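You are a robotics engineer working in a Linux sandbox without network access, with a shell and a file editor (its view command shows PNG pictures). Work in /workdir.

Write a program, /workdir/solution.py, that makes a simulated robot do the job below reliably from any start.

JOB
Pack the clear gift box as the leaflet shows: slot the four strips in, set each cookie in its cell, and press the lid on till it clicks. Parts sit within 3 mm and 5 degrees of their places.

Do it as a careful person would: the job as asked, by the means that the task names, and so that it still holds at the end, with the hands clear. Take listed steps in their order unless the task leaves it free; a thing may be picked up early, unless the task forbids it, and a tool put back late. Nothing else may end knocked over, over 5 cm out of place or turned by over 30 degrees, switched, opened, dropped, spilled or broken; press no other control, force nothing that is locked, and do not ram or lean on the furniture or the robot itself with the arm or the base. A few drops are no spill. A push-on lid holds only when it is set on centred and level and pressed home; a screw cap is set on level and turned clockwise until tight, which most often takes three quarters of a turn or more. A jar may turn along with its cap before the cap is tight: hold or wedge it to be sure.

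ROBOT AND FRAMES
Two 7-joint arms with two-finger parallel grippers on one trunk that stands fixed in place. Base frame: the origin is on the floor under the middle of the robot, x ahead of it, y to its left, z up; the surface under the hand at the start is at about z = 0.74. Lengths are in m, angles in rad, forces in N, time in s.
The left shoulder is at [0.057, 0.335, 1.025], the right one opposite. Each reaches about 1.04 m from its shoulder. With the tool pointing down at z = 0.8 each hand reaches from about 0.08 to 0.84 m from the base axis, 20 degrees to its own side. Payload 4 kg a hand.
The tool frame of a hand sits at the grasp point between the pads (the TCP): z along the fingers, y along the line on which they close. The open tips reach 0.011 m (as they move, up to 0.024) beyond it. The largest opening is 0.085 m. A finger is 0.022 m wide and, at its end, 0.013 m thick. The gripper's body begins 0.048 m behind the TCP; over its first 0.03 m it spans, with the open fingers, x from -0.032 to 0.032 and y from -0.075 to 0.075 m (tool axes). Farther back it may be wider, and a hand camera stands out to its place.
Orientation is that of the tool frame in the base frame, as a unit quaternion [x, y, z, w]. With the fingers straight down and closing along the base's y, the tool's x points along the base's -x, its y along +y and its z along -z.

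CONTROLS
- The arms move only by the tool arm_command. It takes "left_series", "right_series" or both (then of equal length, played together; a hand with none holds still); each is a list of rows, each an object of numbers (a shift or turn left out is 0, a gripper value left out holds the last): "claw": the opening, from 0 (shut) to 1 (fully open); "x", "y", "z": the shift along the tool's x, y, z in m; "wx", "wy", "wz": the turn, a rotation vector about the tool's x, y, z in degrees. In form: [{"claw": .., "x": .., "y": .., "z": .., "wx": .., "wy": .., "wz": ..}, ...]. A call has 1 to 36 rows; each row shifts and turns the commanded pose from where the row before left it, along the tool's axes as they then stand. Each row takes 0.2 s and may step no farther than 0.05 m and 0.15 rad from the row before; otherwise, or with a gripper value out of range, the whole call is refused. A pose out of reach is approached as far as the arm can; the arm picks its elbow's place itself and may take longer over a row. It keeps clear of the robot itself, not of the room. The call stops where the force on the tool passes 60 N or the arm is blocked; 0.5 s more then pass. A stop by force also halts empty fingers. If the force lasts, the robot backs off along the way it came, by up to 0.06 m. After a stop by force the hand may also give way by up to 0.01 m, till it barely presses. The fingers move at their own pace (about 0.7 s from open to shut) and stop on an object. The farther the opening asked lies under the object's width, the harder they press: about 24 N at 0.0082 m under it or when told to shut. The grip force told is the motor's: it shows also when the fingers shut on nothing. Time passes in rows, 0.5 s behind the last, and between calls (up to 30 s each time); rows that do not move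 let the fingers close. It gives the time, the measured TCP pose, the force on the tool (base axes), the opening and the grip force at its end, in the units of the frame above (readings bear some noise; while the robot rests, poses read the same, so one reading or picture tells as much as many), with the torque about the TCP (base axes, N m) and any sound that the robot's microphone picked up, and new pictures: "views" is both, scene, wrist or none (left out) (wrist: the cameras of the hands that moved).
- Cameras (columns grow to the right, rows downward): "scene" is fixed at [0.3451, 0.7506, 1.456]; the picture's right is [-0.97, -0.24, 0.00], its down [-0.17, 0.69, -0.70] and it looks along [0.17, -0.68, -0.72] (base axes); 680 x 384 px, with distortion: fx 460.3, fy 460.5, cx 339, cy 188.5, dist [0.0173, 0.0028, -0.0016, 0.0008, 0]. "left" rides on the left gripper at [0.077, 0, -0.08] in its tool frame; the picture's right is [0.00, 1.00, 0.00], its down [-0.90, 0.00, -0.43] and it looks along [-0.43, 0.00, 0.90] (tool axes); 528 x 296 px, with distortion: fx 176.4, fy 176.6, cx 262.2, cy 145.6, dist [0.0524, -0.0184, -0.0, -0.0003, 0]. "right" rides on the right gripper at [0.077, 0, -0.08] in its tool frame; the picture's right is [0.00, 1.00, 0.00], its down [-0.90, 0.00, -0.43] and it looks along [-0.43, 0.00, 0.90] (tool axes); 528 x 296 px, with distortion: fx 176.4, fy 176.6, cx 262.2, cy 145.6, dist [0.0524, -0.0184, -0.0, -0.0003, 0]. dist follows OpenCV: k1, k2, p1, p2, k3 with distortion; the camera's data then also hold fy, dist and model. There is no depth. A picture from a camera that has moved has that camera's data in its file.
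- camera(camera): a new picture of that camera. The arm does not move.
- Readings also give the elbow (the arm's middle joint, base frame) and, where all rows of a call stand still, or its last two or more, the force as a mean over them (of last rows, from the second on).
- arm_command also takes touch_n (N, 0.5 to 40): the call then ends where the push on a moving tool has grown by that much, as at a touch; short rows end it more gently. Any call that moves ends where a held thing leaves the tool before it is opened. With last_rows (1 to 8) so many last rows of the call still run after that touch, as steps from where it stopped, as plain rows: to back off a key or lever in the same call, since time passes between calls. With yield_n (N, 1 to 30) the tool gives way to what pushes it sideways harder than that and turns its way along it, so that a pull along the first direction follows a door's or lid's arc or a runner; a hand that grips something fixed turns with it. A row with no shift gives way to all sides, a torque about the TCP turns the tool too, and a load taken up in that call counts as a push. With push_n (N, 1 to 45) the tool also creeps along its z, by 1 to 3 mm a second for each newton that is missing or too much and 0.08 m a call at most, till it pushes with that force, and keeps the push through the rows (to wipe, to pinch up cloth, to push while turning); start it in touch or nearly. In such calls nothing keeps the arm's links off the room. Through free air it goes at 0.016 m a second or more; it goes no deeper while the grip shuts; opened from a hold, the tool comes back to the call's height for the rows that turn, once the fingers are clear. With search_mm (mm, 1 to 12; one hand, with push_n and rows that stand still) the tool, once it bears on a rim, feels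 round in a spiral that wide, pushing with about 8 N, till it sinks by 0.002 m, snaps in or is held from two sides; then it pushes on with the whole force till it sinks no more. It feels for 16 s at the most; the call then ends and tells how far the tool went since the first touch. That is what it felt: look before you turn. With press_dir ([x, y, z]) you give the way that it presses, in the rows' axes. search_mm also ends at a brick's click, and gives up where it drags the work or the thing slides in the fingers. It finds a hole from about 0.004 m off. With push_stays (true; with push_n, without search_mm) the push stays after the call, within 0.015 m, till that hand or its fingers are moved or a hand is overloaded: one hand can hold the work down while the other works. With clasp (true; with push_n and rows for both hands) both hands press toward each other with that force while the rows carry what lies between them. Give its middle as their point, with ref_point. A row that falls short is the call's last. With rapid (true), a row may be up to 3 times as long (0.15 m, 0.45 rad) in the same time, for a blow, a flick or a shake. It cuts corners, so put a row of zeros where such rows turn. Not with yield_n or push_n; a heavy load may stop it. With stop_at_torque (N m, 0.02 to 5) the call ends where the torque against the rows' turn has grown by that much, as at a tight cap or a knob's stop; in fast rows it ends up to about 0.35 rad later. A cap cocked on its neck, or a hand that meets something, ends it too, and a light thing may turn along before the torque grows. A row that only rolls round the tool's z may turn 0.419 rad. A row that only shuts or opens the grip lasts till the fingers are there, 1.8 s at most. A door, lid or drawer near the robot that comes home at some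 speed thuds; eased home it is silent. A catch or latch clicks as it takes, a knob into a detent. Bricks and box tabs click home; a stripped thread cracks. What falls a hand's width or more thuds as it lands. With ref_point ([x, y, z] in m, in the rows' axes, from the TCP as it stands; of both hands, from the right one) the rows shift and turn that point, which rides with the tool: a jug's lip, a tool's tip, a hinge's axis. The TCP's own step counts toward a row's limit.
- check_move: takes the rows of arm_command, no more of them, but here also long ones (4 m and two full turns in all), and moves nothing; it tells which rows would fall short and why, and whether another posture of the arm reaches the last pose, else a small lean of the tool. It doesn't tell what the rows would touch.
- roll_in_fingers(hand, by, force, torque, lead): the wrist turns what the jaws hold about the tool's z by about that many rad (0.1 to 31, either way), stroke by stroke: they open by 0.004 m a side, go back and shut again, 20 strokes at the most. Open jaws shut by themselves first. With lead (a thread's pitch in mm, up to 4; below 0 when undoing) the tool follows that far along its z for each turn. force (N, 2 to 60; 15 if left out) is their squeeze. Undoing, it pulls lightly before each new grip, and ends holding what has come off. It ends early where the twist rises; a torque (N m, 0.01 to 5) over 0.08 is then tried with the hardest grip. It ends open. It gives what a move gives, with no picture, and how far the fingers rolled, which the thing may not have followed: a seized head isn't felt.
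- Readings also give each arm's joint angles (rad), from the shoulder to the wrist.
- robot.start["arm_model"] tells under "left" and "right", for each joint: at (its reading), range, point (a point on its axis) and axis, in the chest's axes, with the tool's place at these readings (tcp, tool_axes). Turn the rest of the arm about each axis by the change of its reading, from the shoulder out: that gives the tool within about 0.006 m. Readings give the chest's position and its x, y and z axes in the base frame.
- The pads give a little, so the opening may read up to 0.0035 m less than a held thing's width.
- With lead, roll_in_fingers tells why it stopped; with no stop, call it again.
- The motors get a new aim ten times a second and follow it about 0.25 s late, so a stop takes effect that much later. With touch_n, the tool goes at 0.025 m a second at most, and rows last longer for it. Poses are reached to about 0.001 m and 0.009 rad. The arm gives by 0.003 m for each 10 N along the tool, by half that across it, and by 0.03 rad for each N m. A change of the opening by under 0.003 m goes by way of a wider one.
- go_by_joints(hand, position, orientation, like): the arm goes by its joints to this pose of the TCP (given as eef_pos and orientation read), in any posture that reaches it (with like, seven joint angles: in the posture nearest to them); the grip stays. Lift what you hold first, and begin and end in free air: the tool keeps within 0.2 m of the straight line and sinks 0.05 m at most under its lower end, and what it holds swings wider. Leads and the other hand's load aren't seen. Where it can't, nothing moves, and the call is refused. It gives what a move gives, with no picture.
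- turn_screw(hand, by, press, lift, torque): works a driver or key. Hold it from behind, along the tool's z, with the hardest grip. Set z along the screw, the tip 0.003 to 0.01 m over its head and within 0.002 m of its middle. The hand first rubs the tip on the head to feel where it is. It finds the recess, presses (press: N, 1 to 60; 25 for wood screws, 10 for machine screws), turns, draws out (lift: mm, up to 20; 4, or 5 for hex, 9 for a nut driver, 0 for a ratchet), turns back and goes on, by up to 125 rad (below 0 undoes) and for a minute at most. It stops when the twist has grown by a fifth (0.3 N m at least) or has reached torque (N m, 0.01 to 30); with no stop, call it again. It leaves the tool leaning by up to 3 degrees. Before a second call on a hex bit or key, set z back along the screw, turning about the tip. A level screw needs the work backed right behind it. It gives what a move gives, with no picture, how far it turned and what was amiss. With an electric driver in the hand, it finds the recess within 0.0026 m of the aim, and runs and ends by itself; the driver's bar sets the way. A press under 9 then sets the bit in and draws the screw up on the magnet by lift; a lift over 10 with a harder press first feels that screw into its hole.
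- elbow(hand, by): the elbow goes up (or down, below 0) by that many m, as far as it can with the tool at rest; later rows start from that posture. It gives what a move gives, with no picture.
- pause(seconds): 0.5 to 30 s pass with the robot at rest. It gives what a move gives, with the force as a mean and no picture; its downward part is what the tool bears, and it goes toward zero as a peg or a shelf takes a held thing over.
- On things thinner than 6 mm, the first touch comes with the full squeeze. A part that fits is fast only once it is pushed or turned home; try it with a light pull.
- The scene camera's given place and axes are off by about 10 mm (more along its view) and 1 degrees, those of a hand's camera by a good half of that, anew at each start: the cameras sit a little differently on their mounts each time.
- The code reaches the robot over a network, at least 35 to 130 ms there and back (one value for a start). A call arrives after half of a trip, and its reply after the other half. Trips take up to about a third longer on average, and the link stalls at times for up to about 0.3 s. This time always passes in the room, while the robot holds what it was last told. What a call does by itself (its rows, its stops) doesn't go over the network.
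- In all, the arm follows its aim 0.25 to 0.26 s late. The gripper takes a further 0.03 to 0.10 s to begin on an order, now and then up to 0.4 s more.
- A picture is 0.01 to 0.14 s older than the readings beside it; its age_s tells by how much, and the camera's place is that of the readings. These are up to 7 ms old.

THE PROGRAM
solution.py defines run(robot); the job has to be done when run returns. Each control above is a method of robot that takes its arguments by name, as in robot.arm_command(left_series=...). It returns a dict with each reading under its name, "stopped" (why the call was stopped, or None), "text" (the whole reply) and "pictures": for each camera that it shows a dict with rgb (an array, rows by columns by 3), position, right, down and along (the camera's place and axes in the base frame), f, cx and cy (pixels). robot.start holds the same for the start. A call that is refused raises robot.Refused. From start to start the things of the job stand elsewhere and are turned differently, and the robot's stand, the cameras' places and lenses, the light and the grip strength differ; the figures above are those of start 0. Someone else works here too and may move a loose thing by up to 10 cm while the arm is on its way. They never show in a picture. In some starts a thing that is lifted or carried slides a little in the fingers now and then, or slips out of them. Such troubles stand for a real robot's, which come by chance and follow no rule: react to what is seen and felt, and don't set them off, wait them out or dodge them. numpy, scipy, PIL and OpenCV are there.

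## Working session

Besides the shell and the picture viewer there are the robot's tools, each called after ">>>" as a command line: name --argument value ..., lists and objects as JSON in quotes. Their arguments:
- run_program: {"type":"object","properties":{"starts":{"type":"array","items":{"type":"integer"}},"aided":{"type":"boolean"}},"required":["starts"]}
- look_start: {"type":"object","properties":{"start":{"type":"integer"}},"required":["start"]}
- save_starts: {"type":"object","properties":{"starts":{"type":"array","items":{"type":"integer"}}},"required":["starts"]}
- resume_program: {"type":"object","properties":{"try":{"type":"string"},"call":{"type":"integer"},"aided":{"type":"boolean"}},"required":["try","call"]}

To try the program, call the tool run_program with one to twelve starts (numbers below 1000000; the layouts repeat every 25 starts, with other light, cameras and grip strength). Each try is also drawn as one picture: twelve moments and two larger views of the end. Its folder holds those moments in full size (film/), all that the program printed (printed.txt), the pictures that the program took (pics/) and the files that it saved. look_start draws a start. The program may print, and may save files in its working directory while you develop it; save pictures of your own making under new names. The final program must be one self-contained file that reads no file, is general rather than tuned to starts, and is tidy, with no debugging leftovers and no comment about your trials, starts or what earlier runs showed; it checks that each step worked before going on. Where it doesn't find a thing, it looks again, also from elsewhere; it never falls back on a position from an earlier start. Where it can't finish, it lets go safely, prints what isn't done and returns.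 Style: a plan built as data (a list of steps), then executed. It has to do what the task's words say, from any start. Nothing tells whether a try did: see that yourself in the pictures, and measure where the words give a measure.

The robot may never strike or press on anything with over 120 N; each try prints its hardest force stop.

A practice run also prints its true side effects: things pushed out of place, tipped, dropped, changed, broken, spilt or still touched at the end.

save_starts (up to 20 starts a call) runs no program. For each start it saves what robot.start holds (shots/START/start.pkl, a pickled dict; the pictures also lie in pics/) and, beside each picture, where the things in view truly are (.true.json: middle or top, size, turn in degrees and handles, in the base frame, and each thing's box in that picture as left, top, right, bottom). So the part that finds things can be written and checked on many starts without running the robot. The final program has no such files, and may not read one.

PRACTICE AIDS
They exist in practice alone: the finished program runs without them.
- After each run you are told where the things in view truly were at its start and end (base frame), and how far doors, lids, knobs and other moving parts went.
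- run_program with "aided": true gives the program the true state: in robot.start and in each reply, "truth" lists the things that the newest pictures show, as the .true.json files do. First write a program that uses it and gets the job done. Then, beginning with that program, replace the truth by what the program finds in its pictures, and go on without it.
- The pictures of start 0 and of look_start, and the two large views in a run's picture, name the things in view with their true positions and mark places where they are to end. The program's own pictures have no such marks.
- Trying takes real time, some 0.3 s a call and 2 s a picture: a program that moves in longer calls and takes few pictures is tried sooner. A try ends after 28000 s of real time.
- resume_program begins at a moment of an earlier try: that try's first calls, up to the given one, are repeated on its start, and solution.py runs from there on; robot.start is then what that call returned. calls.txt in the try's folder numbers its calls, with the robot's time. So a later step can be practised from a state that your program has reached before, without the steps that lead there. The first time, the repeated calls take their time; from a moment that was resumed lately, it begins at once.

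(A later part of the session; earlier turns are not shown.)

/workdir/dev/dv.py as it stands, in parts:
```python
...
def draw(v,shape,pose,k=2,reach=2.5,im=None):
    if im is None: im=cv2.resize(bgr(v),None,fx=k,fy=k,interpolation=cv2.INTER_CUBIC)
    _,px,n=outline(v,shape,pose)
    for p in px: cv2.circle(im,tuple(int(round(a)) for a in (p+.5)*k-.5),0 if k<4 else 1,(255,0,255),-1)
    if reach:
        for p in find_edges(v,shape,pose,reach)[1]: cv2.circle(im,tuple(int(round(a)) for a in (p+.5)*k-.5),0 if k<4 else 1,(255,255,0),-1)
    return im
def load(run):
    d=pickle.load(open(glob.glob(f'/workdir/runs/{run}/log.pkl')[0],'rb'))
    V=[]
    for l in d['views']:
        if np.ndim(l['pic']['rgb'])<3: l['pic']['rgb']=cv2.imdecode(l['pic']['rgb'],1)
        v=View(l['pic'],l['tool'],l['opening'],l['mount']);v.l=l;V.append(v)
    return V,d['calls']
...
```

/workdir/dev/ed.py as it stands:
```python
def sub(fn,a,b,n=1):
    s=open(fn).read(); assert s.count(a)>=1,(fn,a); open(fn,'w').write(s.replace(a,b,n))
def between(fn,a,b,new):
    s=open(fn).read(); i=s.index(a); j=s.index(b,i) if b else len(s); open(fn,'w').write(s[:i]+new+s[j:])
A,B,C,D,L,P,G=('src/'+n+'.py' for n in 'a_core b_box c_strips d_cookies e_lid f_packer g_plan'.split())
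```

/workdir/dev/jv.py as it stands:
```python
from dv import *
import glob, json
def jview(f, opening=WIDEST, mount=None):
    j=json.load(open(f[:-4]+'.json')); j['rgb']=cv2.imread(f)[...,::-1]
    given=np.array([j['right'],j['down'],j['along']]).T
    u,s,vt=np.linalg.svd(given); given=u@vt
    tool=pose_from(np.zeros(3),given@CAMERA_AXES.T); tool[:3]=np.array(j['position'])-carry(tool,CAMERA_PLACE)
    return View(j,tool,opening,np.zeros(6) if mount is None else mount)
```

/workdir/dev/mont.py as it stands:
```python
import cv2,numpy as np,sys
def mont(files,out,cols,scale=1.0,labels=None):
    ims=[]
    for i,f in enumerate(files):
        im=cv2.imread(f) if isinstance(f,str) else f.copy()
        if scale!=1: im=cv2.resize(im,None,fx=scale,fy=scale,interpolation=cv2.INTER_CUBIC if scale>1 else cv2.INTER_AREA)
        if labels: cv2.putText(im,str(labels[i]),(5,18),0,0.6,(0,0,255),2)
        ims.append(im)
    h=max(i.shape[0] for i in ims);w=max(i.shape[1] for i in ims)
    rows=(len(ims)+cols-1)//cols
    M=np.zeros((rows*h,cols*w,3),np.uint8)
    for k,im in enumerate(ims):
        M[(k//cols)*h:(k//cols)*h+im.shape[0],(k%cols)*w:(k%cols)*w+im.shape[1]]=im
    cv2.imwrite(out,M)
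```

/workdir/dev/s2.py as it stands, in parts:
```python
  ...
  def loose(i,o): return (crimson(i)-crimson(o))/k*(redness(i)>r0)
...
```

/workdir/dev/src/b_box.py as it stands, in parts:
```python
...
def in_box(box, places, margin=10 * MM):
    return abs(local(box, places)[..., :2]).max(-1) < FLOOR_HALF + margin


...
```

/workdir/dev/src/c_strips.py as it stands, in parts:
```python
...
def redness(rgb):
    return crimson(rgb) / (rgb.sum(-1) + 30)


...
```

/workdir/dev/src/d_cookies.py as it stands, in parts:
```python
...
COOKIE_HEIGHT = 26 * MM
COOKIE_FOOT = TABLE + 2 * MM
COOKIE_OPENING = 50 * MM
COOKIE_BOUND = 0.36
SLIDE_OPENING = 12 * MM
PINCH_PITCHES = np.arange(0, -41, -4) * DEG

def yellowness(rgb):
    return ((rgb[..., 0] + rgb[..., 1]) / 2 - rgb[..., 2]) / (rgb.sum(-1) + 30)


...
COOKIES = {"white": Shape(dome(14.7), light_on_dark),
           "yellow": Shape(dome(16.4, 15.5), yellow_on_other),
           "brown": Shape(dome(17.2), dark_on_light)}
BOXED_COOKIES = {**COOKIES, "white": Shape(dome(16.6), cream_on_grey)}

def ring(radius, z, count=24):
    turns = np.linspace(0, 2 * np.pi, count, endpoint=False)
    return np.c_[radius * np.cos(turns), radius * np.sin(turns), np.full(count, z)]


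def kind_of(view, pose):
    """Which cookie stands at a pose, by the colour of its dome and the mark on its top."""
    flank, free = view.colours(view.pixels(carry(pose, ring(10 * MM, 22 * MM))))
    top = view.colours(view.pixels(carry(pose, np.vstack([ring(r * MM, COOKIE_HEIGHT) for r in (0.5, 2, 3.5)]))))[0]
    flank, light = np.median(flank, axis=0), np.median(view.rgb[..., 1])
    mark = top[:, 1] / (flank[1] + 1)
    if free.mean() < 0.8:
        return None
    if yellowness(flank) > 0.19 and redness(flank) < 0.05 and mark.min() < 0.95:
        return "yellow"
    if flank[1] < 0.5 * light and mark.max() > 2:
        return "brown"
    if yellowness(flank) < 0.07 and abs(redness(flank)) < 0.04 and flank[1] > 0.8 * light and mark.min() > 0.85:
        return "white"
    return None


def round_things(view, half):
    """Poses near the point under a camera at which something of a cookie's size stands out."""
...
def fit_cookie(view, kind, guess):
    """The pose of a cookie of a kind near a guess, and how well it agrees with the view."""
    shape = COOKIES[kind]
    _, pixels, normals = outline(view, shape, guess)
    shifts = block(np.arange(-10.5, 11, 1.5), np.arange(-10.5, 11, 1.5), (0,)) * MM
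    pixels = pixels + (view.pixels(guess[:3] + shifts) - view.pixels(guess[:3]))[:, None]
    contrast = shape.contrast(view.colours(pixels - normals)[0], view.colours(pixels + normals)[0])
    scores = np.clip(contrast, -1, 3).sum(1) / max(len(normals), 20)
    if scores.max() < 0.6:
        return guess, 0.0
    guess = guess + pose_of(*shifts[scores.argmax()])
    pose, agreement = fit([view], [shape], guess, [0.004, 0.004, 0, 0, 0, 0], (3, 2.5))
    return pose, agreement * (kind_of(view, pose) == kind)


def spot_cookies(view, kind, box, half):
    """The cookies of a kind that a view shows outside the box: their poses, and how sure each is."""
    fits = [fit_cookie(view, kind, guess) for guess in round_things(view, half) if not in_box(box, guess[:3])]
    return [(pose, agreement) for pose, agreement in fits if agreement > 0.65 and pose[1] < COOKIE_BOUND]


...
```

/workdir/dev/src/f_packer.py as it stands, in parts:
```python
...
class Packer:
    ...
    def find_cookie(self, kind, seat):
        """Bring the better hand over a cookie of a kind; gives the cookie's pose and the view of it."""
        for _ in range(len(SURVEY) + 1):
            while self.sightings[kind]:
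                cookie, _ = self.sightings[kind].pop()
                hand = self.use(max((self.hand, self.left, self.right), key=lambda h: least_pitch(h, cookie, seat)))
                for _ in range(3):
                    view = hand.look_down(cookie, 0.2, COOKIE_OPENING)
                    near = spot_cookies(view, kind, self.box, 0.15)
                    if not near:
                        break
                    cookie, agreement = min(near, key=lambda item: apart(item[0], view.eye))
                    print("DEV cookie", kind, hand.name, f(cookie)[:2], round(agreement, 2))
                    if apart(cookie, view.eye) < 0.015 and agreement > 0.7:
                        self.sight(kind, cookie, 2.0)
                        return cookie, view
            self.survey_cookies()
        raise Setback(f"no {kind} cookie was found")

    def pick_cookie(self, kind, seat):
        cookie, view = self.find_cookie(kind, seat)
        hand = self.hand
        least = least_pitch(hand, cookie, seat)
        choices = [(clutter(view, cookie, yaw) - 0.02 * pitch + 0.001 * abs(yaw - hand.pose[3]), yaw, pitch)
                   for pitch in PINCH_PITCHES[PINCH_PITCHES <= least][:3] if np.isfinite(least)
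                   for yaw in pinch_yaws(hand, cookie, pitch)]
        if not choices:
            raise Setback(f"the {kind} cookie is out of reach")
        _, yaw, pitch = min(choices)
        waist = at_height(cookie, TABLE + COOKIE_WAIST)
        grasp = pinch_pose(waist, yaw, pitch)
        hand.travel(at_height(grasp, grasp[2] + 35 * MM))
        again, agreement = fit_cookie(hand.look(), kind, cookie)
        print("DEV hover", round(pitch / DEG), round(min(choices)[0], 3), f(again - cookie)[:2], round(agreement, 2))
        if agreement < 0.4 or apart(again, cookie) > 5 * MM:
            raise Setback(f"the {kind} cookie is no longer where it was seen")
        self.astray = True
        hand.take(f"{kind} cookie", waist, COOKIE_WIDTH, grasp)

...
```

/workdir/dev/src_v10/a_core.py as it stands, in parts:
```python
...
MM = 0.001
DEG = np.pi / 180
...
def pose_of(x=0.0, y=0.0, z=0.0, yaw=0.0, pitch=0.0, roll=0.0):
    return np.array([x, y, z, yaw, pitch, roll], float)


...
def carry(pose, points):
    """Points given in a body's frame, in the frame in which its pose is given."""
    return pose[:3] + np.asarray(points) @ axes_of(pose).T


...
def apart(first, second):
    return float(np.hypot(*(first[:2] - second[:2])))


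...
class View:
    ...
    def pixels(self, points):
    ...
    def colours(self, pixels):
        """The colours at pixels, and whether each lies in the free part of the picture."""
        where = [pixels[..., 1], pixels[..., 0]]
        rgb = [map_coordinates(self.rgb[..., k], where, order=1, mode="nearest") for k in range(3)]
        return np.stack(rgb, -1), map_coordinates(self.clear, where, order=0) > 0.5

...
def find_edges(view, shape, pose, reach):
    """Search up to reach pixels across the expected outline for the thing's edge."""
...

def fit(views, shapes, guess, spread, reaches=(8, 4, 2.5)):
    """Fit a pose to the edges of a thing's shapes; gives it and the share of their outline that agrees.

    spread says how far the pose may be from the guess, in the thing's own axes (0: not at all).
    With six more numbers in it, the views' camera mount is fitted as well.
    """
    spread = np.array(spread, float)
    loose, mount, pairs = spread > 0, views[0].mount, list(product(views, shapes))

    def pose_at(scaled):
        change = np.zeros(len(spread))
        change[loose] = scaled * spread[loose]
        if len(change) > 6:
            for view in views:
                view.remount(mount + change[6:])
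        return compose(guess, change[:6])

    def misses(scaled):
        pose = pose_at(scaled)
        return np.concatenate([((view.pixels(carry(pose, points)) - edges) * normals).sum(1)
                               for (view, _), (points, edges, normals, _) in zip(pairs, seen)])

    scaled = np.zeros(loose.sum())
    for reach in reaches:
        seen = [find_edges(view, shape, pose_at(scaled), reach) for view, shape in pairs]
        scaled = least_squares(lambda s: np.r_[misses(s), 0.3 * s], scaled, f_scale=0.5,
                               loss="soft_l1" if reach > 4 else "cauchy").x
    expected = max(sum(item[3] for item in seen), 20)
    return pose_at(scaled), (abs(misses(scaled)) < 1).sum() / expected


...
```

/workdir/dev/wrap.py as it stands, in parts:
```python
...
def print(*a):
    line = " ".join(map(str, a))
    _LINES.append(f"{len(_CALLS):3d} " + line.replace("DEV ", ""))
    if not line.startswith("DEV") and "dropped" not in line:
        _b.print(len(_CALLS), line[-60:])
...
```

View /workdir/dev/o1.png

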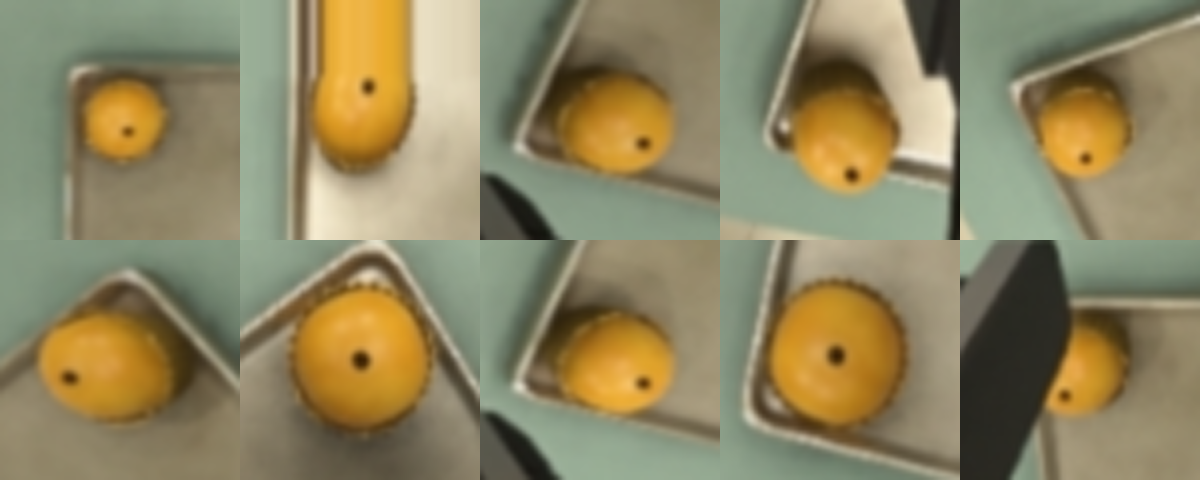

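```bash
cd /workdir/dev; python - <<'EOF'
from jv import *
c=pose_of(0.416,-0.111,COOKIE_FOOT)
ims=[]
for n in (205,225,243,271):
    v=jview(f'../runs/040_start107/pics/{n}_right.png')
    pose,a=fit_cookie(v,'yellow',c)
    pts,edges,normals,N=find_edges(v,COOKIES['yellow'],pose,2.5)
    m=((edges-v.pixels(carry(pose,pts)))*normals).sum(1)
    print(n,round(a,2),len(m),N,np.round(m,1)[::2])
    px=v.pixels(pose[:3]+[0,0,0.015])
    im=draw(v,COOKIES['yellow'],pose,k=6)
    y=np.uint8(np.clip(yellowness(v.rgb)*600,0,255)); y=cv2.resize(cv2.merge([y]*3),None,fx=6,fy=6,interpolation=cv2.INTER_CUBIC)
    ims.append(np.vstack([cv2.getRectSubPix(i,(300,300),tuple(map(float,px*6))) for i in (im,y)]))
cv2.imwrite('o1.png',np.hstack(ims))
EOF
ls ../runs | cut -c1-3 | sort | uniq -c | tail -14 | tr '\n' ' '
```

```text
205 0.48 39 52 [ 0.3  0.   0.2 -0.1 -0.  -0.1 -0.2  0.2  0.3  0.2  0.5  1.1  1.7  1.9  2.1  1.6  1.5  1.1  0.8  0.6]
225 0.5 43 52 [-0.2 -0.3 -0.2  0.   0.1  0.4  0.9  1.2  1.8  1.6  1.7 -0.4  2.1  2.   1.9  1.8 -1.4  0.3  0.3  0.2 -0.  -0.1]
243 0.5 38 52 [ 0.1 -0.1 -0.2  0.2 -0.1 -0.1  0.1  0.4  0.4  0.3  0.8  1.4  1.9  0.3  2.   1.6  1.2  0.6  0.3]
271 0.48 40 52 [ 0.3  0.2 -0.1  0.1 -0.3  0.1 -0.1  0.1  0.5  0.2  0.5  0.9  1.6  2.1  2.2  2.1  1.9  1.3  1.1  0.6]
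      6 027       8 028       6 029       8 030       6 031       6 032       8 033       6 034       6 035      12 036       7 037       8 038      12 039      12 040 
```

View /workdir/dev/o1.png

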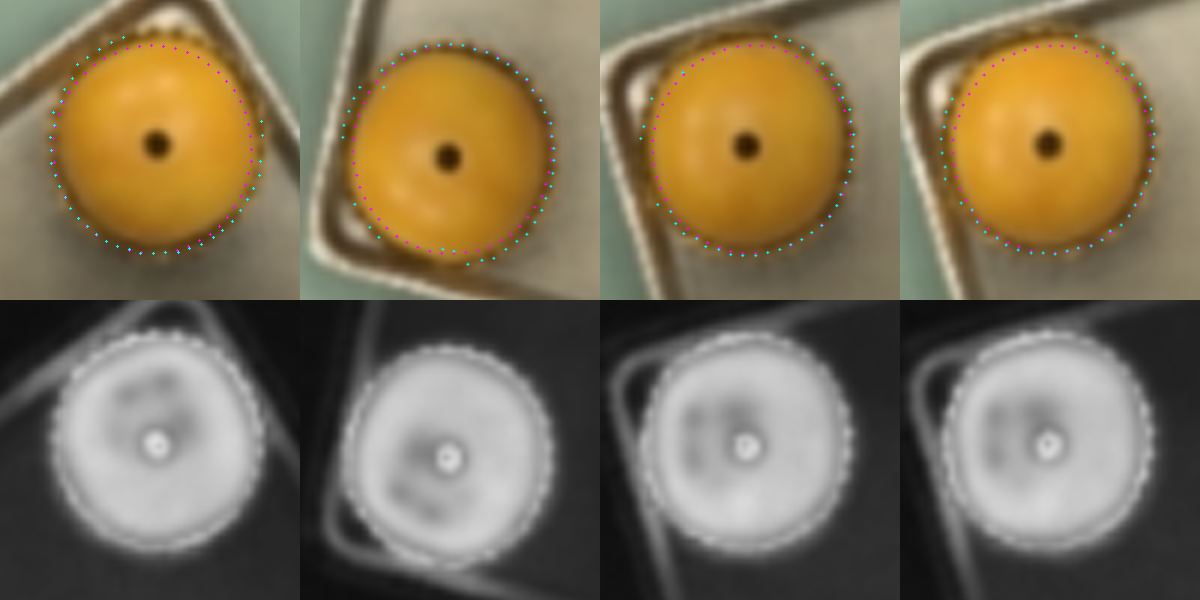

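```bash
cd /workdir/dev; python - <<'EOF'
from ed import *
sub(A,'''def fit(views, shapes, guess, spread, reaches=(8, 4, 2.5)):''','''def fit(views, shapes, guess, spread, reaches=(8, 4, 2.5), swell=0.0):''')
sub(A,'''    With six more numbers in it, the views' camera mount is fitted as well.
''','''    With six more numbers in it, the views' camera mount is fitted as well.
    swell says by how many pixels the outline may be wider or narrower all round.
''')
sub(A,'''        change[loose] = scaled * spread[loose]''','''        change[loose] = scaled[1:] * spread[loose]''')
sub(A,'''        return np.concatenate([((view.pixels(carry(pose, points)) - edges) * normals).sum(1)
''','''        return np.concatenate([((view.pixels(carry(pose, points)) - edges) * normals).sum(1) + swell * np.tanh(scaled[0])
''')
sub(A,'''    scaled = np.zeros(loose.sum())''','''    scaled = np.zeros(1 + loose.sum())''')
sub(D,'''[0.004, 0.004, 0, 0, 0, 0], (3, 2.5))''','''[0.004, 0.004, 0, 0, 0, 0], (3, 2.5), swell=SWELL)''')
sub(D,'''COOKIE_BOUND = 0.36
''','''COOKIE_BOUND = 0.36
SWELL = 1.3
''')
EOF
cat > c1.py <<'EOF'
import dv
from dv import *
import sys
R=[]
for run in sorted(glob.glob('../runs/03[369]_*'))[int(sys.argv[1])::2]:
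    V,Cs=load(run.split('/')[-1])
    T={}
    for v in V:
        if not v.l['truth'] or not any(w in v.l['where'] for w in('find_cookie','survey_cookies','pick_cookie')): continue
        what='survey' if 'survey_cookies' in v.l['where'] else 'down' if 'find_cookie' in v.l['where'] else 'hover'
        B=[t for t in v.l['truth'] if 'gift box' in t['name']]
        for t in v.l['truth']:
            if 'cookie' not in t['name'] or 'tray' in t['name']: continue
            c=pose_of(*t['centre'][:2],COOKIE_FOOT); kind=t['name'].split()[0]
            if B and apart(c,np.array(B[0]['centre']))<0.1: continue
            if what=='down' and apart(c,v.eye)>0.02: continue
            if what=='hover' and apart(c,v.tool)>0.025: continue
            if what=='survey' and (apart(c,v.eye)>0.24 or v.colours(v.pixels(carry(c,ring(0.02,0.015))))[1].mean()<1): continue
            row=[run[-13:],v.l['n'],what,kind,t['centre'][2]]
            for s in (0,1.3):
                dv.SWELL=s
                p,a=fit_cookie(v,kind,c+pose_of(0.002,-0.001)); row+=[a,apart(p,c)*1000]
            R.append(row)
pickle.dump(R,open(f'r{sys.argv[1]}.pkl','wb'))
EOF
(python c1.py 0 & python c1.py 1; wait); python - <<'EOF'
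import pickle,numpy as np
R=pickle.load(open('/workdir/dev/r0.pkl','rb'))+pickle.load(open('/workdir/dev/r1.pkl','rb'))
np.set_printoptions(precision=2,suppress=True)
for what in('down','hover','survey'):
  for kind in('white','yellow','brown'):
    for tray in (0,1):
      A=np.array([r[5:] for r in R if r[2]==what and r[3]==kind and (r[4]>0.755)==tray])
      if len(A): print(what,kind,tray,len(A),'agree old',np.percentile(A[:,0],[0,5,20,50]),'new',np.percentile(A[:,2],[0,5,20,50]),'err old',np.percentile(A[:,1],[50,95,100]),'new',np.percentile(A[:,3],[50,95,100]))
EOF
```

```text
down white 0 15 agree old [0.88 0.92 0.94 1.  ] new [0.88 0.93 0.98 1.  ] err old [0.53 1.   1.16] new [0.56 1.01 1.19]
down white 1 3 agree old [1. 1. 1. 1.] new [1. 1. 1. 1.] err old [0.47 0.65 0.67] new [0.41 0.65 0.68]
down yellow 0 77 agree old [0.87 0.96 1.   1.  ] new [0.92 1.   1.   1.  ] err old [0.49 1.13 1.29] new [0.48 1.04 1.32]
down yellow 1 50 agree old [0.63 0.67 0.84 1.  ] new [0.79 0.93 1.   1.  ] err old [0.42 0.99 1.25] new [0.34 0.88 1.25]
down brown 0 94 agree old [0.98 1.   1.   1.  ] new [1. 1. 1. 1.] err old [0.45 0.93 1.41] new [0.44 0.93 1.4 ]
down brown 1 29 agree old [0.74 0.86 0.98 1.  ] new [0.81 0.91 1.   1.  ] err old [0.32 0.88 0.98] new [0.27 0.79 0.98]
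hover white 0 15 agree old [0.71 0.71 0.73 0.81] new [0.69 0.72 0.74 0.79] err old [0.54 1.36 1.36] new [0.55 1.2  1.35]
hover white 1 3 agree old [0.58 0.58 0.58 0.58] new [0.62 0.64 0.69 0.78] err old [1.8  2.35 2.41] new [2.34 2.57 2.6 ]
hover yellow 0 74 agree old [0.66 0.71 0.75 0.81] new [0.73 0.76 0.81 0.88] err old [3.18 3.93 4.56] new [3.38 4.5  4.75]
hover yellow 1 42 agree old [0.57 0.6  0.64 0.71] new [0.64 0.69 0.75 0.81] err old [0.69 1.56 1.7 ] new [0.8  1.88 2.14]
hover brown 0 90 agree old [0.62 0.75 0.81 0.83] new [0.69 0.75 0.8  0.83] err old [1.6  2.22 2.51] new [1.52 2.18 2.67]
hover brown 1 29 agree old [0.62 0.63 0.7  0.76] new [0.73 0.77 0.78 0.81] err old [1.15 1.91 2.09] new [0.62 1.33 1.46]
survey white 0 15 agree old [0.74 0.83 0.89 0.96] new [0.82 0.83 0.88 0.94] err old [0.6  2.05 2.83] new [0.66 2.08 2.88]
survey white 1 2 agree old [0.74 0.75 0.79 0.87] new [0.93 0.93 0.93 0.94] err old [2.67 2.84 2.86] new [2.19 2.29 2.3 ]
survey yellow 0 67 agree old [0.74 0.77 0.84 1.  ] new [0.74 0.77 0.88 1.  ] err old [1.84 4.62 5.4 ] new [1.96 5.28 5.97]
survey yellow 1 43 agree old [0.66 0.74 0.78 0.9 ] new [0.77 0.78 0.81 0.97] err old [0.88 1.66 1.72] new [1.06 1.63 2.11]
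survey brown 0 104 agree old [0.67 0.7  0.8  0.94] new [0.7  0.76 0.82 1.  ] err old [1.18 2.67 3.51] new [1.24 3.56 4.42]
survey brown 1 43 agree old [0.56 0.67 0.76 0.89] new [0.64 0.74 0.79 0.97] err old [1.   1.49 1.65] new [0.88 1.32 1.61]
```

```bash
cd /workdir/dev; cat > c2.py <<'EOF'
import dv
from dv import *
import sys
R=[]
for run in sorted(glob.glob('../runs/03[3-9]_*'))[int(sys.argv[1])::2]:
    try: V,Cs=load(run.split('/')[-1])
    except Exception: continue
    seen=[(t['name'].split()[0],np.array(t['centre'])) for n,k,r in Cs for t in (r.get('truth') or []) if 'cookie' in t['name'] and 'tray' not in t['name']]
    if not seen: continue
    B=[t for n,k,r in Cs for t in (r.get('truth') or []) if 'gift box' in t['name']][-1]
    box=pose_of(*B['centre'],B['yaw']*DEG)
    for v in V:
        if not any(w in v.l['where'] for w in('find_cookie','survey_cookies')): continue
        what='survey' if 'survey_cookies' in v.l['where'] else 'down'
        for g in round_things(v,0.27 if what=='survey' else 0.15):
            if in_box(box,g[:3]): continue
            for kind in COOKIES:
                p,a=fit_cookie(v,kind,g)
                if a>0.3:
                    ok=any(k==kind and apart(c,p)<0.012 for k,c in seen)
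                    R.append((run[-13:],v.l['n'],what,kind,ok,round(a,2),p[:2].round(3),round(apart(p,v.eye),3)))
pickle.dump(R,open(f'r{sys.argv[1]}.pkl','wb'))
EOF
time (python c2.py 0 & python c2.py 1; wait); python - <<'EOF'
import pickle,numpy as np
R=pickle.load(open('/workdir/dev/r0.pkl','rb'))+pickle.load(open('/workdir/dev/r1.pkl','rb'))
print(len(R),sum(r[4] for r in R))
F=sorted([r for r in R if not r[4]],key=lambda r:-r[5])
print(len(F))
for r in F[:25]: print(r)
print('near the axis')
for r in [r for r in F if r[7]<0.05][:10]: print(r)
EOF
```

```text
Still running in the background as job /tmp/bash_jobs.1000/3a3e67c02dcf (pid 5732).
```

```bash
cat /tmp/bash_jobs.1000/3a3e67c02dcf/stdout /tmp/bash_jobs.1000/3a3e67c02dcf/stderr
```

```text
2924 1224
1700
('034_start1014', 375, 'survey', 'yellow', False, np.float64(0.8), array([0.509, 0.292]), 0.232)
('034_start1024', 261, 'survey', 'yellow', False, np.float64(0.79), array([0.492, 0.281]), 0.24)
('034_start1014', 211, 'survey', 'white', False, np.float64(0.78), array([0.447, 0.261]), 0.109)
('039_start2017', 271, 'survey', 'yellow', False, np.float64(0.76), array([0.522, 0.291]), 0.184)
('034_start1014', 241, 'survey', 'yellow', False, np.float64(0.75), array([0.509, 0.293]), 0.231)
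('034_start1014', 307, 'survey', 'yellow', False, np.float64(0.75), array([0.509, 0.292]), 0.231)
('039_start2011', 296, 'survey', 'white', False, np.float64(0.73), array([0.575, 0.342]), 0.228)
('034_start1003', 196, 'survey', 'white', False, np.float64(0.72), array([0.461, 0.29 ]), 0.141)
('034_start1014', 311, 'survey', 'white', False, np.float64(0.7), array([0.447, 0.261]), 0.11)
('036_start2000', 168, 'survey', 'white', False, np.float64(0.69), array([ 0.849, -0.05 ]), 0.217)
('039_start2012', 120, 'survey', 'white', False, np.float64(0.69), array([ 0.352, -0.109]), 0.096)
('s/033_start70', 122, 'survey', 'white', False, np.float64(0.69), array([ 0.79 , -0.113]), 0.176)
('039_start2003', 191, 'survey', 'white', False, np.float64(0.68), array([0.462, 0.29 ]), 0.134)
('s/033_start67', 213, 'survey', 'white', False, np.float64(0.67), array([0.446, 0.281]), 0.12)
('034_start1003', 116, 'survey', 'white', False, np.float64(0.67), array([0.224, 0.038]), 0.171)
('036_start2013', 225, 'survey', 'yellow', False, np.float64(0.67), array([ 0.59 , -0.326]), 0.109)
('s/033_start68', 116, 'survey', 'white', False, np.float64(0.67), array([ 0.359, -0.146]), 0.125)
('034_start1014', 238, 'survey', 'white', False, np.float64(0.67), array([ 0.85 , -0.131]), 0.241)
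('039_start2006', 186, 'survey', 'white', False, np.float64(0.67), array([ 0.792, -0.052]), 0.221)
('039_start2011', 296, 'survey', 'white', False, np.float64(0.67), array([0.882, 0.03 ]), 0.235)
('039_start2010', 126, 'survey', 'white', False, np.float64(0.65), array([0.851, 0.042]), 0.221)
('039_start2017', 271, 'survey', 'white', False, np.float64(0.65), array([0.446, 0.281]), 0.124)
('036_start2013', 223, 'survey', 'yellow', False, np.float64(0.64), array([ 0.503, -0.418]), 0.23)
('034_start1014', 379, 'survey', 'white', False, np.float64(0.63), array([0.449, 0.261]), 0.11)
('034_start1006', 206, 'survey', 'white', False, np.float64(0.62), array([ 0.791, -0.052]), 0.219)
near the axis
('039_start2017', 118, 'down', 'white', False, np.float64(0.61), array([ 0.523, -0.205]), 0.037)
('034_start1014', 124, 'down', 'white', False, np.float64(0.56), array([ 0.693, -0.169]), 0.032)
('s/033_start70', 120, 'survey', 'white', False, np.float64(0.55), array([ 0.658, -0.206]), 0.027)
('039_start2006', 186, 'survey', 'white', False, np.float64(0.55), array([ 0.658, -0.205]), 0.019)
('039_start2006', 122, 'survey', 'white', False, np.float64(0.53), array([ 0.407, -0.21 ]), 0.023)
('034_start1003', 116, 'survey', 'white', False, np.float64(0.52), array([ 0.365, -0.012]), 0.021)
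('036_start2007', 123, 'survey', 'white', False, np.float64(0.52), array([ 0.405, -0.21 ]), 0.028)
('039_start2014', 122, 'down', 'white', False, np.float64(0.52), array([ 0.695, -0.17 ]), 0.033)
('039_start2014', 122, 'down', 'white', False, np.float64(0.52), array([ 0.709, -0.11 ]), 0.03)
('s/033_start78', 159, 'down', 'white', False, np.float64(0.52), array([ 0.572, -0.16 ]), 0.033)

real	10m11.987s
user	16m10.415s
sys	0m9.420s
```

```bash
cd /workdir/dev; python - <<'EOF'
import pickle,numpy as np
R=pickle.load(open('/workdir/dev/r0.pkl','rb'))+pickle.load(open('/workdir/dev/r1.pkl','rb'))
F=sorted([r for r in R if not r[4] and r[3]!='white'],key=lambda r:-r[5])
print(len(F), sum(r[3]=='brown' for r in F))
for r in [r for r in F if r[7]<0.08][:8]: print(r)
for r in [r for r in F if r[3]=='brown'][:4]: print(r)
EOF
cat > c3.py <<'EOF'
from dv import *
import sys
R=[]
for run in sorted(glob.glob('../runs/0[23]*_*'))[int(sys.argv[1])::2]:
    try: V,Cs=load(run.split('/')[-1])
    except Exception: continue
    for v in V:
        if not v.l.get('truth') or 'where' not in v.l: continue
        B=[t for t in v.l['truth'] if 'gift box' in t['name']]
        for t in v.l['truth']:
            if 'cookie' not in t['name'] or 'tray' in t['name'] or t['tilt']>10: continue
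            c=pose_of(*t['centre'][:2],COOKIE_FOOT); kind=t['name'].split()[0]
            boxed=bool(B and apart(c,np.array(B[0]['centre']))<0.1)
            if t['centre'][2]>0.76 or v.eye[2]<0.92: continue
            if boxed and 'centre_cookies' not in v.l['where']: continue
            if not boxed and (apart(c,v.eye)>0.02 or 'find_cookie' not in v.l['where']): continue
            flank,free=v.colours(v.pixels(carry(c,ring(10*MM,22*MM))))
            if free.mean()<0.9: continue
            top=v.colours(v.pixels(carry(c,np.vstack([ring(r*MM,COOKIE_HEIGHT) for r in (0.5,2,3.5)]))))[0]
            fl,light=np.median(flank,0),np.median(v.rgb[...,1]); mark=top[:,1]/(fl[1]+1)
            R.append([run.split('/')[-1],v.l['n'],kind,boxed,yellowness(fl),redness(fl),fl[1]/light,mark.min(),mark.max()])
pickle.dump(R,open(f'r{sys.argv[1]}.pkl','wb'))
EOF
time (python c3.py 0 & python c3.py 1; wait); python - <<'EOF'
import pickle,numpy as np
R=pickle.load(open('/workdir/dev/r0.pkl','rb'))+pickle.load(open('/workdir/dev/r1.pkl','rb'))
np.set_printoptions(precision=3,suppress=True,linewidth=200)
for kind in('white','yellow','brown'):
  for b in (0,1):
    A=np.array([r[4:] for r in R if r[2]==kind and r[3]==b])
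    print(kind,b,len(A)); 
    for i,n in enumerate(('yel','red','light','markmin','markmax')): print('   ',n,np.percentile(A[:,i],[0,1,50,99,100]))
EOF
```

```text
188 5
('036_start2000', 150, 'survey', 'yellow', False, np.float64(0.47), array([ 0.426, -0.262]), 0.06)
('036_start2012', 378, 'survey', 'yellow', False, np.float64(0.47), array([ 0.358, -0.283]), 0.068)
('034_start1023', 118, 'survey', 'yellow', False, np.float64(0.4), array([ 0.399, -0.294]), 0.079)
('039_start2023', 122, 'survey', 'yellow', False, np.float64(0.4), array([ 0.408, -0.28 ]), 0.068)
('s/033_start67', 170, 'down', 'yellow', False, np.float64(0.38), array([ 0.48 , -0.359]), 0.071)
('036_start2000', 264, 'down', 'yellow', False, np.float64(0.33), array([ 0.427, -0.256]), 0.071)
('034_start1024', 184, 'down', 'yellow', False, np.float64(0.31), array([ 0.426, -0.358]), 0.07)
('039_start2010', 170, 'down', 'yellow', False, np.float64(0.3), array([ 0.428, -0.257]), 0.069)
('034_start1006', 287, 'survey', 'brown', False, np.float64(0.36), array([0.808, 0.115]), 0.21)
('034_start1006', 287, 'survey', 'brown', False, np.float64(0.36), array([0.817, 0.14 ]), 0.233)
('034_start1014', 386, 'survey', 'brown', False, np.float64(0.33), array([0.849, 0.11 ]), 0.141)
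('034_start1014', 386, 'survey', 'brown', False, np.float64(0.33), array([0.88 , 0.094]), 0.167)
white 0 26
    yel [0.003 0.005 0.032 0.046 0.046]
    red [-0.027 -0.026 -0.016 -0.003 -0.003]
    light [1.152 1.156 1.324 1.834 1.907]
    markmin [0.957 0.957 1.006 1.052 1.054]
    markmax [1.044 1.047 1.082 1.148 1.149]
white 1 455
    yel [-0.003 -0.001  0.032  0.058  0.06 ]
    red [-0.03  -0.025 -0.01   0.002  0.003]
    light [1.006 1.033 1.286 1.475 1.542]
    markmin [1.049 1.056 1.105 1.154 1.171]
    markmax [1.052 1.107 1.172 1.249 1.264]
yellow 0 171
    yel [0.251 0.258 0.319 0.338 0.343]
    red [-0.146 -0.139 -0.109 -0.062 -0.057]
    light [0.69  0.736 0.939 1.208 1.342]
    markmin [0.201 0.212 0.311 0.544 0.706]
    markmax [1.035 1.05  1.138 1.246 1.297]
yellow 1 1377
    yel [0.28  0.287 0.315 0.334 0.342]
    red [-0.148 -0.141 -0.108 -0.065 -0.049]
    light [0.68  0.757 0.989 1.236 1.336]
    markmin [0.186 0.223 0.412 0.693 0.755]
    markmax [1.051 1.088 1.209 1.333 1.393]
brown 0 162
    yel [0.098 0.109 0.171 0.2   0.202]
    red [-0.005  0.019  0.045  0.068  0.07 ]
    light [0.183 0.197 0.253 0.356 0.381]
    markmin [3.349 3.42  4.838 5.35  5.417]
    markmax [3.685 3.8   5.476 6.097 6.312]
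brown 1 616
    yel [0.127 0.135 0.165 0.191 0.2  ]
    red [0.014 0.023 0.048 0.07  0.077]
    light [0.185 0.197 0.29  0.352 0.366]
    markmin [3.4   4.21  4.881 5.434 5.556]
    markmax [4.34  4.595 5.422 5.972 6.14 ]
real	0m55.882s
user	1m10.229s
sys	0m29.140s
```

```bash
cd /workdir/dev; python - <<'EOF'
from ed import *
sub(D,'''SWELL = 1.3
''','')
sub(D,'swell=SWELL','swell=1.3')
sub(D,'''BOXED_COOKIES = {''','''LEAST_AGREEMENT = {"white": 0.72, "yellow": 0.55, "brown": 0.55}
BOXED_COOKIES = {''')
sub(D,'''    return [(pose, agreement) for pose, agreement in fits if agreement > 0.65 and pose[1] < COOKIE_BOUND]''',
'''    return [(pose, sure) for pose, sure in fits if sure > LEAST_AGREEMENT[kind] and pose[1] < COOKIE_BOUND]''')
sub(D,'''    if yellowness(flank) < 0.07 and abs(redness(flank)) < 0.04 and''','''    if yellowness(flank) < 0.08 and abs(redness(flank)) < 0.05 and''')
sub(P,'''                    if apart(cookie, view.eye) < 0.015 and agreement > 0.7:''','''                    if apart(cookie, view.eye) < 0.015:''')
sub(P,'''apart(again, cookie) > 5 * MM''','''apart(again, cookie) > 7.5 * MM''')
EOF
python - <<'EOF'
import glob,re,numpy as np
np.set_printoptions(precision=2,suppress=True,linewidth=200)
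from collections import defaultdict
D=defaultdict(list)
for f in sorted(glob.glob('/workdir/runs/03[3-9]_*/dev.txt')):
    for l in open(f):
        w=l.split()
        if len(w)<3: continue
        if w[1] in('spot','box','calib','stands','strip','cookie','hover','landed','lid','held') :
            try: D[w[1]].append((float(w[-1]),f.split('/')[-2],w[0]))
            except ValueError: pass
        if w[1]=='pressed': D['pressed'].append((float(w[2]),f.split('/')[-2],w[0]))
for k,v in D.items():
    a=np.array([x[0] for x in v]); v.sort()
    print(k,len(a),np.percentile(a,[0,0.5,2,10,50,100]),[(x[0],x[1][:3]+x[1][9:],x[2]) for x in v[:7]])
EOF
```

```text
spot 154 [0.05 0.05 0.1  0.37 1.   1.  ] [(0.05, '0362013', '10'), (0.05, '0392013', '10'), (0.08, '0362009', '8'), (0.09, '0362009', '10'), (0.18, '0392023', '10'), (0.2, '0362010', '8'), (0.24, '0381098', '8')]
calib 121 [0.14 0.18 0.84 0.97 0.98 1.  ] [(0.14, '03369', '26'), (0.2, '0371064', '22'), (0.82, '0381099', '22'), (0.86, '03368', '22'), (0.86, '0362010', '26'), (0.94, '0381099', '39'), (0.96, '0351049', '22')]
strip 295 [0.56 0.63 0.75 0.9  0.97 1.  ] [(0.56, '0351028', '165'), (0.62, '0362010', '81'), (0.65, '0362010', '205'), (0.67, '0351028', '79'), (0.69, '0371053', '93'), (0.74, '0362012', '121'), (0.75, '0362013', '49')]
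box 744 [0.4  0.81 0.86 0.92 0.97 1.  ] [(0.4, '0371073', '108'), (0.49, '0371055', '189'), (0.56, '0371073', '180'), (0.79, '0392003', '281'), (0.82, '0341006', '301'), (0.82, '0392010', '263'), (0.83, '0341006', '308')]
held 514 [0.4  0.42 0.46 0.54 0.88 1.  ] [(0.4, '0362012', '54'), (0.41, '0362012', '157'), (0.42, '0362010', '210'), (0.42, '0362012', '56'), (0.43, '0362011', '147'), (0.44, '0362010', '212'), (0.44, '0362010', '267')]
stands 598 [0.67 0.68 0.72 0.81 0.95 1.  ] [(0.67, '0362009', '315'), (0.68, '0362007', '252'), (0.68, '0362015', '225'), (0.68, '0371064', '120'), (0.68, '0392012', '262'), (0.69, '0341006', '199'), (0.69, '0392017', '261')]
pressed 231 [-1.5  -1.48 -0.2   0.1   0.3   1.  ] [(-1.5, '0351049', '196'), (-1.5, '0351049', '250'), (-1.4, '0351049', '82'), (-1.3, '0351049', '142'), (-0.2, '0362007', '59'), (-0.2, '0362011', '83'), (-0.1, '03391', '77')]
cookie 364 [0.65 0.67 0.73 0.94 1.   1.  ] [(0.65, '03367', '200'), (0.67, '03367', '202'), (0.67, '03367', '204'), (0.69, '0341024', '288'), (0.69, '0392016', '152'), (0.72, '03368', '182'), (0.73, '0341005', '146')]
hover 347 [0.   0.   0.   0.64 0.81 1.  ] [(0.0, '03378', '161'), (0.0, '03389', '231'), (0.0, '03391', '260'), (0.0, '0341024', '142'), (0.0, '0362000', '173'), (0.0, '0362013', '284'), (0.0, '0392011', '196')]
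landed 729 [0.   0.57 0.66 0.84 1.   1.  ] [(0.0, '0341006', '303'), (0.0, '0392013', '313'), (0.53, '03389', '285'), (0.56, '0341014', '136'), (0.57, '0362009', '199'), (0.59, '03370', '136'), (0.59, '0362001', '136')]
lid 38 [0.7  0.71 0.72 0.75 0.91 1.  ] [(0.7, '03370', '265'), (0.73, '0362015', '278'), (0.73, '0392013', '326'), (0.74, '0362013', '396'), (0.75, '0362008', '259'), (0.77, '0362009', '339'), (0.79, '03369', '322')]
```

```bash
cd /workdir/runs; for r in 033_start69 037_start1064 038_start1099 033_start68 036_start2010 036_start2013 036_start2009 039_start2023; do echo "== $r"; sed -n 1,14p $r/dev.txt | grep -v "done" | sed 's/  */ /g' | cut -c1-130 | head -9; done; for r in 033_start89 036_start2009; do echo == $r; grep -B1 -A2 "landed.* 0\.[0-6]" $r/dev.txt | sed 's/  */ /g'| cut -c1-100| head -14; done
```

```text
== 033_start69
 8 spot 0.22 0.28
 10 spot 0.24 0.41
 12 spot 0.57 0.99
 26 calib right [ 510.3 165.4 820.6 -301. -0. 0. ] [ 53.9 112.3 35. -574. 192.7 -289.8] 0.14
 26 measure the right camera on the box: the views of the box disagree
 29 spot 0.59 1.0
 43 calib right [548.7 288.6 743.3 85.7 -0. 0. ] [ 3.4 -0.4 -1.1 0.2 6.4 6. ] 1.0
 46 spot 0.6 1.0
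 60 calib left [548.5 288.4 743.8 85.1 -0. 0. ] [-2.5 2.8 -7.2 -1.4 -3.7 11. ] 0.99
== 037_start1064
 8 spot 0.6 1.0
 22 calib right [445.5 7.8 776.1 72.7 -0. 0. ] [ -5.9 -21.8 6. 88.2 9.1 149.9] 0.2
 22 measure the right camera on the box: the views of the box disagree
 25 spot 0.59 1.0
 40 calib right [443.4 109.4 743.5 -51.4 -0. 0. ] [ 1.3 2.1 -1.9 2.3 0. 11.7] 0.98
 43 spot 0.57 1.0
 57 calib left [443.4 109.5 743.5 -50.8 -0. 0. ] [-1.3 3.3 3.9 -2.7 3.7 -4.4] 0.98
 63 strip [646. 92.1 772. 91.1 -0. 0. ] 0.96
 65 grip strip [ 0. -0. -8.8 -0. -0. 0. ] 0.0027 [ 0.4 -0.5 -0.1]
== 038_start1099
 8 spot 0.54 1.0
 22 calib right [ 429. 29.7 743.6 -135.1 -0. 0. ] [-0.8 0.7 4.3 7.8 0.8 6.3] 0.82
 22 measure the right camera on the box: the views of the box disagree
 25 spot 0.57 1.0
 39 calib right [ 429.2 29.7 743.5 -135.4 -0. 0. ] [-1. 1. 4. 6.5 -0.1 4.6] 0.94
 42 spot 0.53 1.0
 56 calib left [ 429.1 29.9 743.7 -136.4 -0. 0. ] [-0.8 -2.3 10. 0.7 0. 0.6] 0.98
 64 strip [639.3 189.4 772. 72.8 -0. 0. ] 0.91
 66 grip strip [-0.2 0. -8.9 -0. 0. -0. ] 0.0028 [ 0. -0.1 2.4]
== 033_start68
 8 spot 0.6 1.0
 22 calib right [405.3 80.7 743.3 -70.3 -0. 0. ] [ 6. 0.8 -14.4 1.4 -1.2 4.5] 0.86
 25 spot 0.59 1.0
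 39 calib left [405.1 80.8 743.7 -71. -0. 0. ] [ 4.1 -4.2 -7.2 4. -1.3 0.9] 0.99
 45 strip [552.1 199.4 772. 114.2 -0. 0. ] 0.97
 47 grip strip [-0.1 0.1 -9.4 -0. -0. 0. ] 0.0028 [0.3 1.1 0.5]
 50 box [ 0.1 0.1 0. -0.2] 0.97 0.97 0.97
 50 held [ 0.3 0.1 -9.4 -0.1 -0. -0. ] 0.57
 52 held [ 0.3 0.1 -9.4 -0.1 -0. 0. ] 0.59
== 036_start2010
 8 spot 0.23 0.2
 10 spot 0.29 0.31
 12 spot 0.57 1.0
 26 calib right [ 490.2 122. 744.5 -191.1 -0. 0. ] [ 2.6 -0.9 15.4 -11.9 7.3 -1.3] 0.86
 29 spot 0.57 1.0
 43 calib left [ 489.6 123.2 743.8 -190.7 -0. 0. ] [-0.3 7.5 1.1 -2.3 10.2 4.4] 0.99
 49 strip [646.7 210.1 772. 98.6 -0. 0. ] 0.97
 51 grip strip [-0.1 0.2 -9.1 -0. 0. -0. ] 0.0028 [-0.3 0.3 0.7]
 53 slot in the near strip, notches up: the left arm was stopped: stopped in row 10 (left hand): the held thing left the tool; the
== 036_start2013
 8 spot 0.24 0.48
 10 spot 0.18 0.05
 12 spot 0.6 0.99
 26 calib right [ 532.8 196.8 743.4 -123.1 -0. 0. ] [ 9. -4.6 -9.7 -8.1 -1.5 0.6] 0.98
 29 spot 0.57 1.0
 43 calib left [ 532.8 196.7 743.3 -124.5 -0. 0. ] [-1.6 -7.5 1.5 -1.2 2. 2.3] 0.97
 49 strip [685. 311.3 772. 119.3 -0. 0. ] 0.75
 51 grip strip [-0.2 -0.2 -9.1 0. 0. 0. ] 0.0028 [ 0.5 -1.3 0.8]
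 54 box [ 0.1 0. 0. -1. ] 0.98 0.98 0.98
== 036_start2009
 8 spot 0.27 0.08
 10 spot 0.24 0.09
 12 spot 0.6 1.0
 26 calib right [ 500. 150.9 743.6 -148.9 -0. 0. ] [-1.8 -3.5 -6. -0.9 -5.9 -5.3] 0.97
 29 spot 0.58 1.0
 43 calib left [ 500. 151. 743.6 -147.9 -0. 0. ] [-3.5 -0.6 5.9 0.6 -1.1 2.3] 0.98
 49 strip [661. 253.3 772. 100.6 -0. 0. ] 0.91
 51 grip strip [ 0.1 -0.1 -9.1 0. -0. -0. ] 0.0029 [-0.3 -0.4 -0.1]
 54 box [ 0.2 -0.1 0. -0. ] 0.99 0.99 0.99
== 039_start2023
 8 spot 0.36 0.49
 10 spot 0.19 0.18
 12 spot 0.49 1.0
 26 calib right [417.7 123.3 743.7 -53.8 -0. 0. ] [-2.9 -1.5 4.6 2.1 -9.7 -3.7] 0.98
 29 spot 0.59 1.0
 43 calib left [417.8 123.3 743.7 -54.1 -0. 0. ] [ 1.2 -1.7 -8.4 -13. 0.1 -1. ] 0.98
 49 strip [554.1 249.5 772. 81.1 -0. 0. ] 0.97
 51 grip strip [-0.3 -0. -8.7 -0. -0. 0. ] 0.0028 [-0.2 0.3 0.7]
 54 box [ 0.2 -0.1 0. -0.4] 0.96 0.96 0.96
== 033_start89
137 box [-0.7 0.7 0. 2.2] 1.0 1.0 1.0
137 landed (0, 0) [-0.8 -2.3] 0.65
139 slide [0.8 2.3] -0.2 True
140 slid [ 0.2 2.7 0.1 -0.1 -0.2 0.1] [ 0.3 -0.2 1.3] None
--
163 box [-0.5 -0.1 0. 0.1] 1.0 1.0 1.0
163 landed (1, 0) [0.4 0.3] 1.0
163 done centre the cookie in cell (1, 0)
165 cookie yellow right [ 426.9 -127.1] 1.0
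--
177 box [ 0.2 0.3 0. -0.2] 1.0 1.0 1.0
177 landed (0, 1) [-1.5 0.6] 0.94
177 done centre the cookie in cell (0, 1)
179 cookie yellow right [ 436.2 -283.9] 1.0
== 036_start2009
199 box [0.3 0.1 0. 0.6] 1.0 1.0 1.0
199 landed (0, 0) [-0.3 -0.7] 0.57
199 done centre the cookie in cell (0, 0)
201 cookie yellow right [620.6 -27.2] 1.0
--
213 box [ 0.3 0.1 0. -0.7] 0.99 0.99 0.99
213 landed (1, 0) [0. 0.6] 0.92
213 done centre the cookie in cell (1, 0)
215 cookie yellow right [ 684.9 -162.7] 1.0
--
255 box [-0.1 -0.2 0. 0.8] 0.99 0.99 0.99
255 landed (0, -1) [-0.2 0.4] 1.0
255 done centre the cookie in cell (0, -1)
258 cookie brown left [511.9 -66. ] 1.0
```

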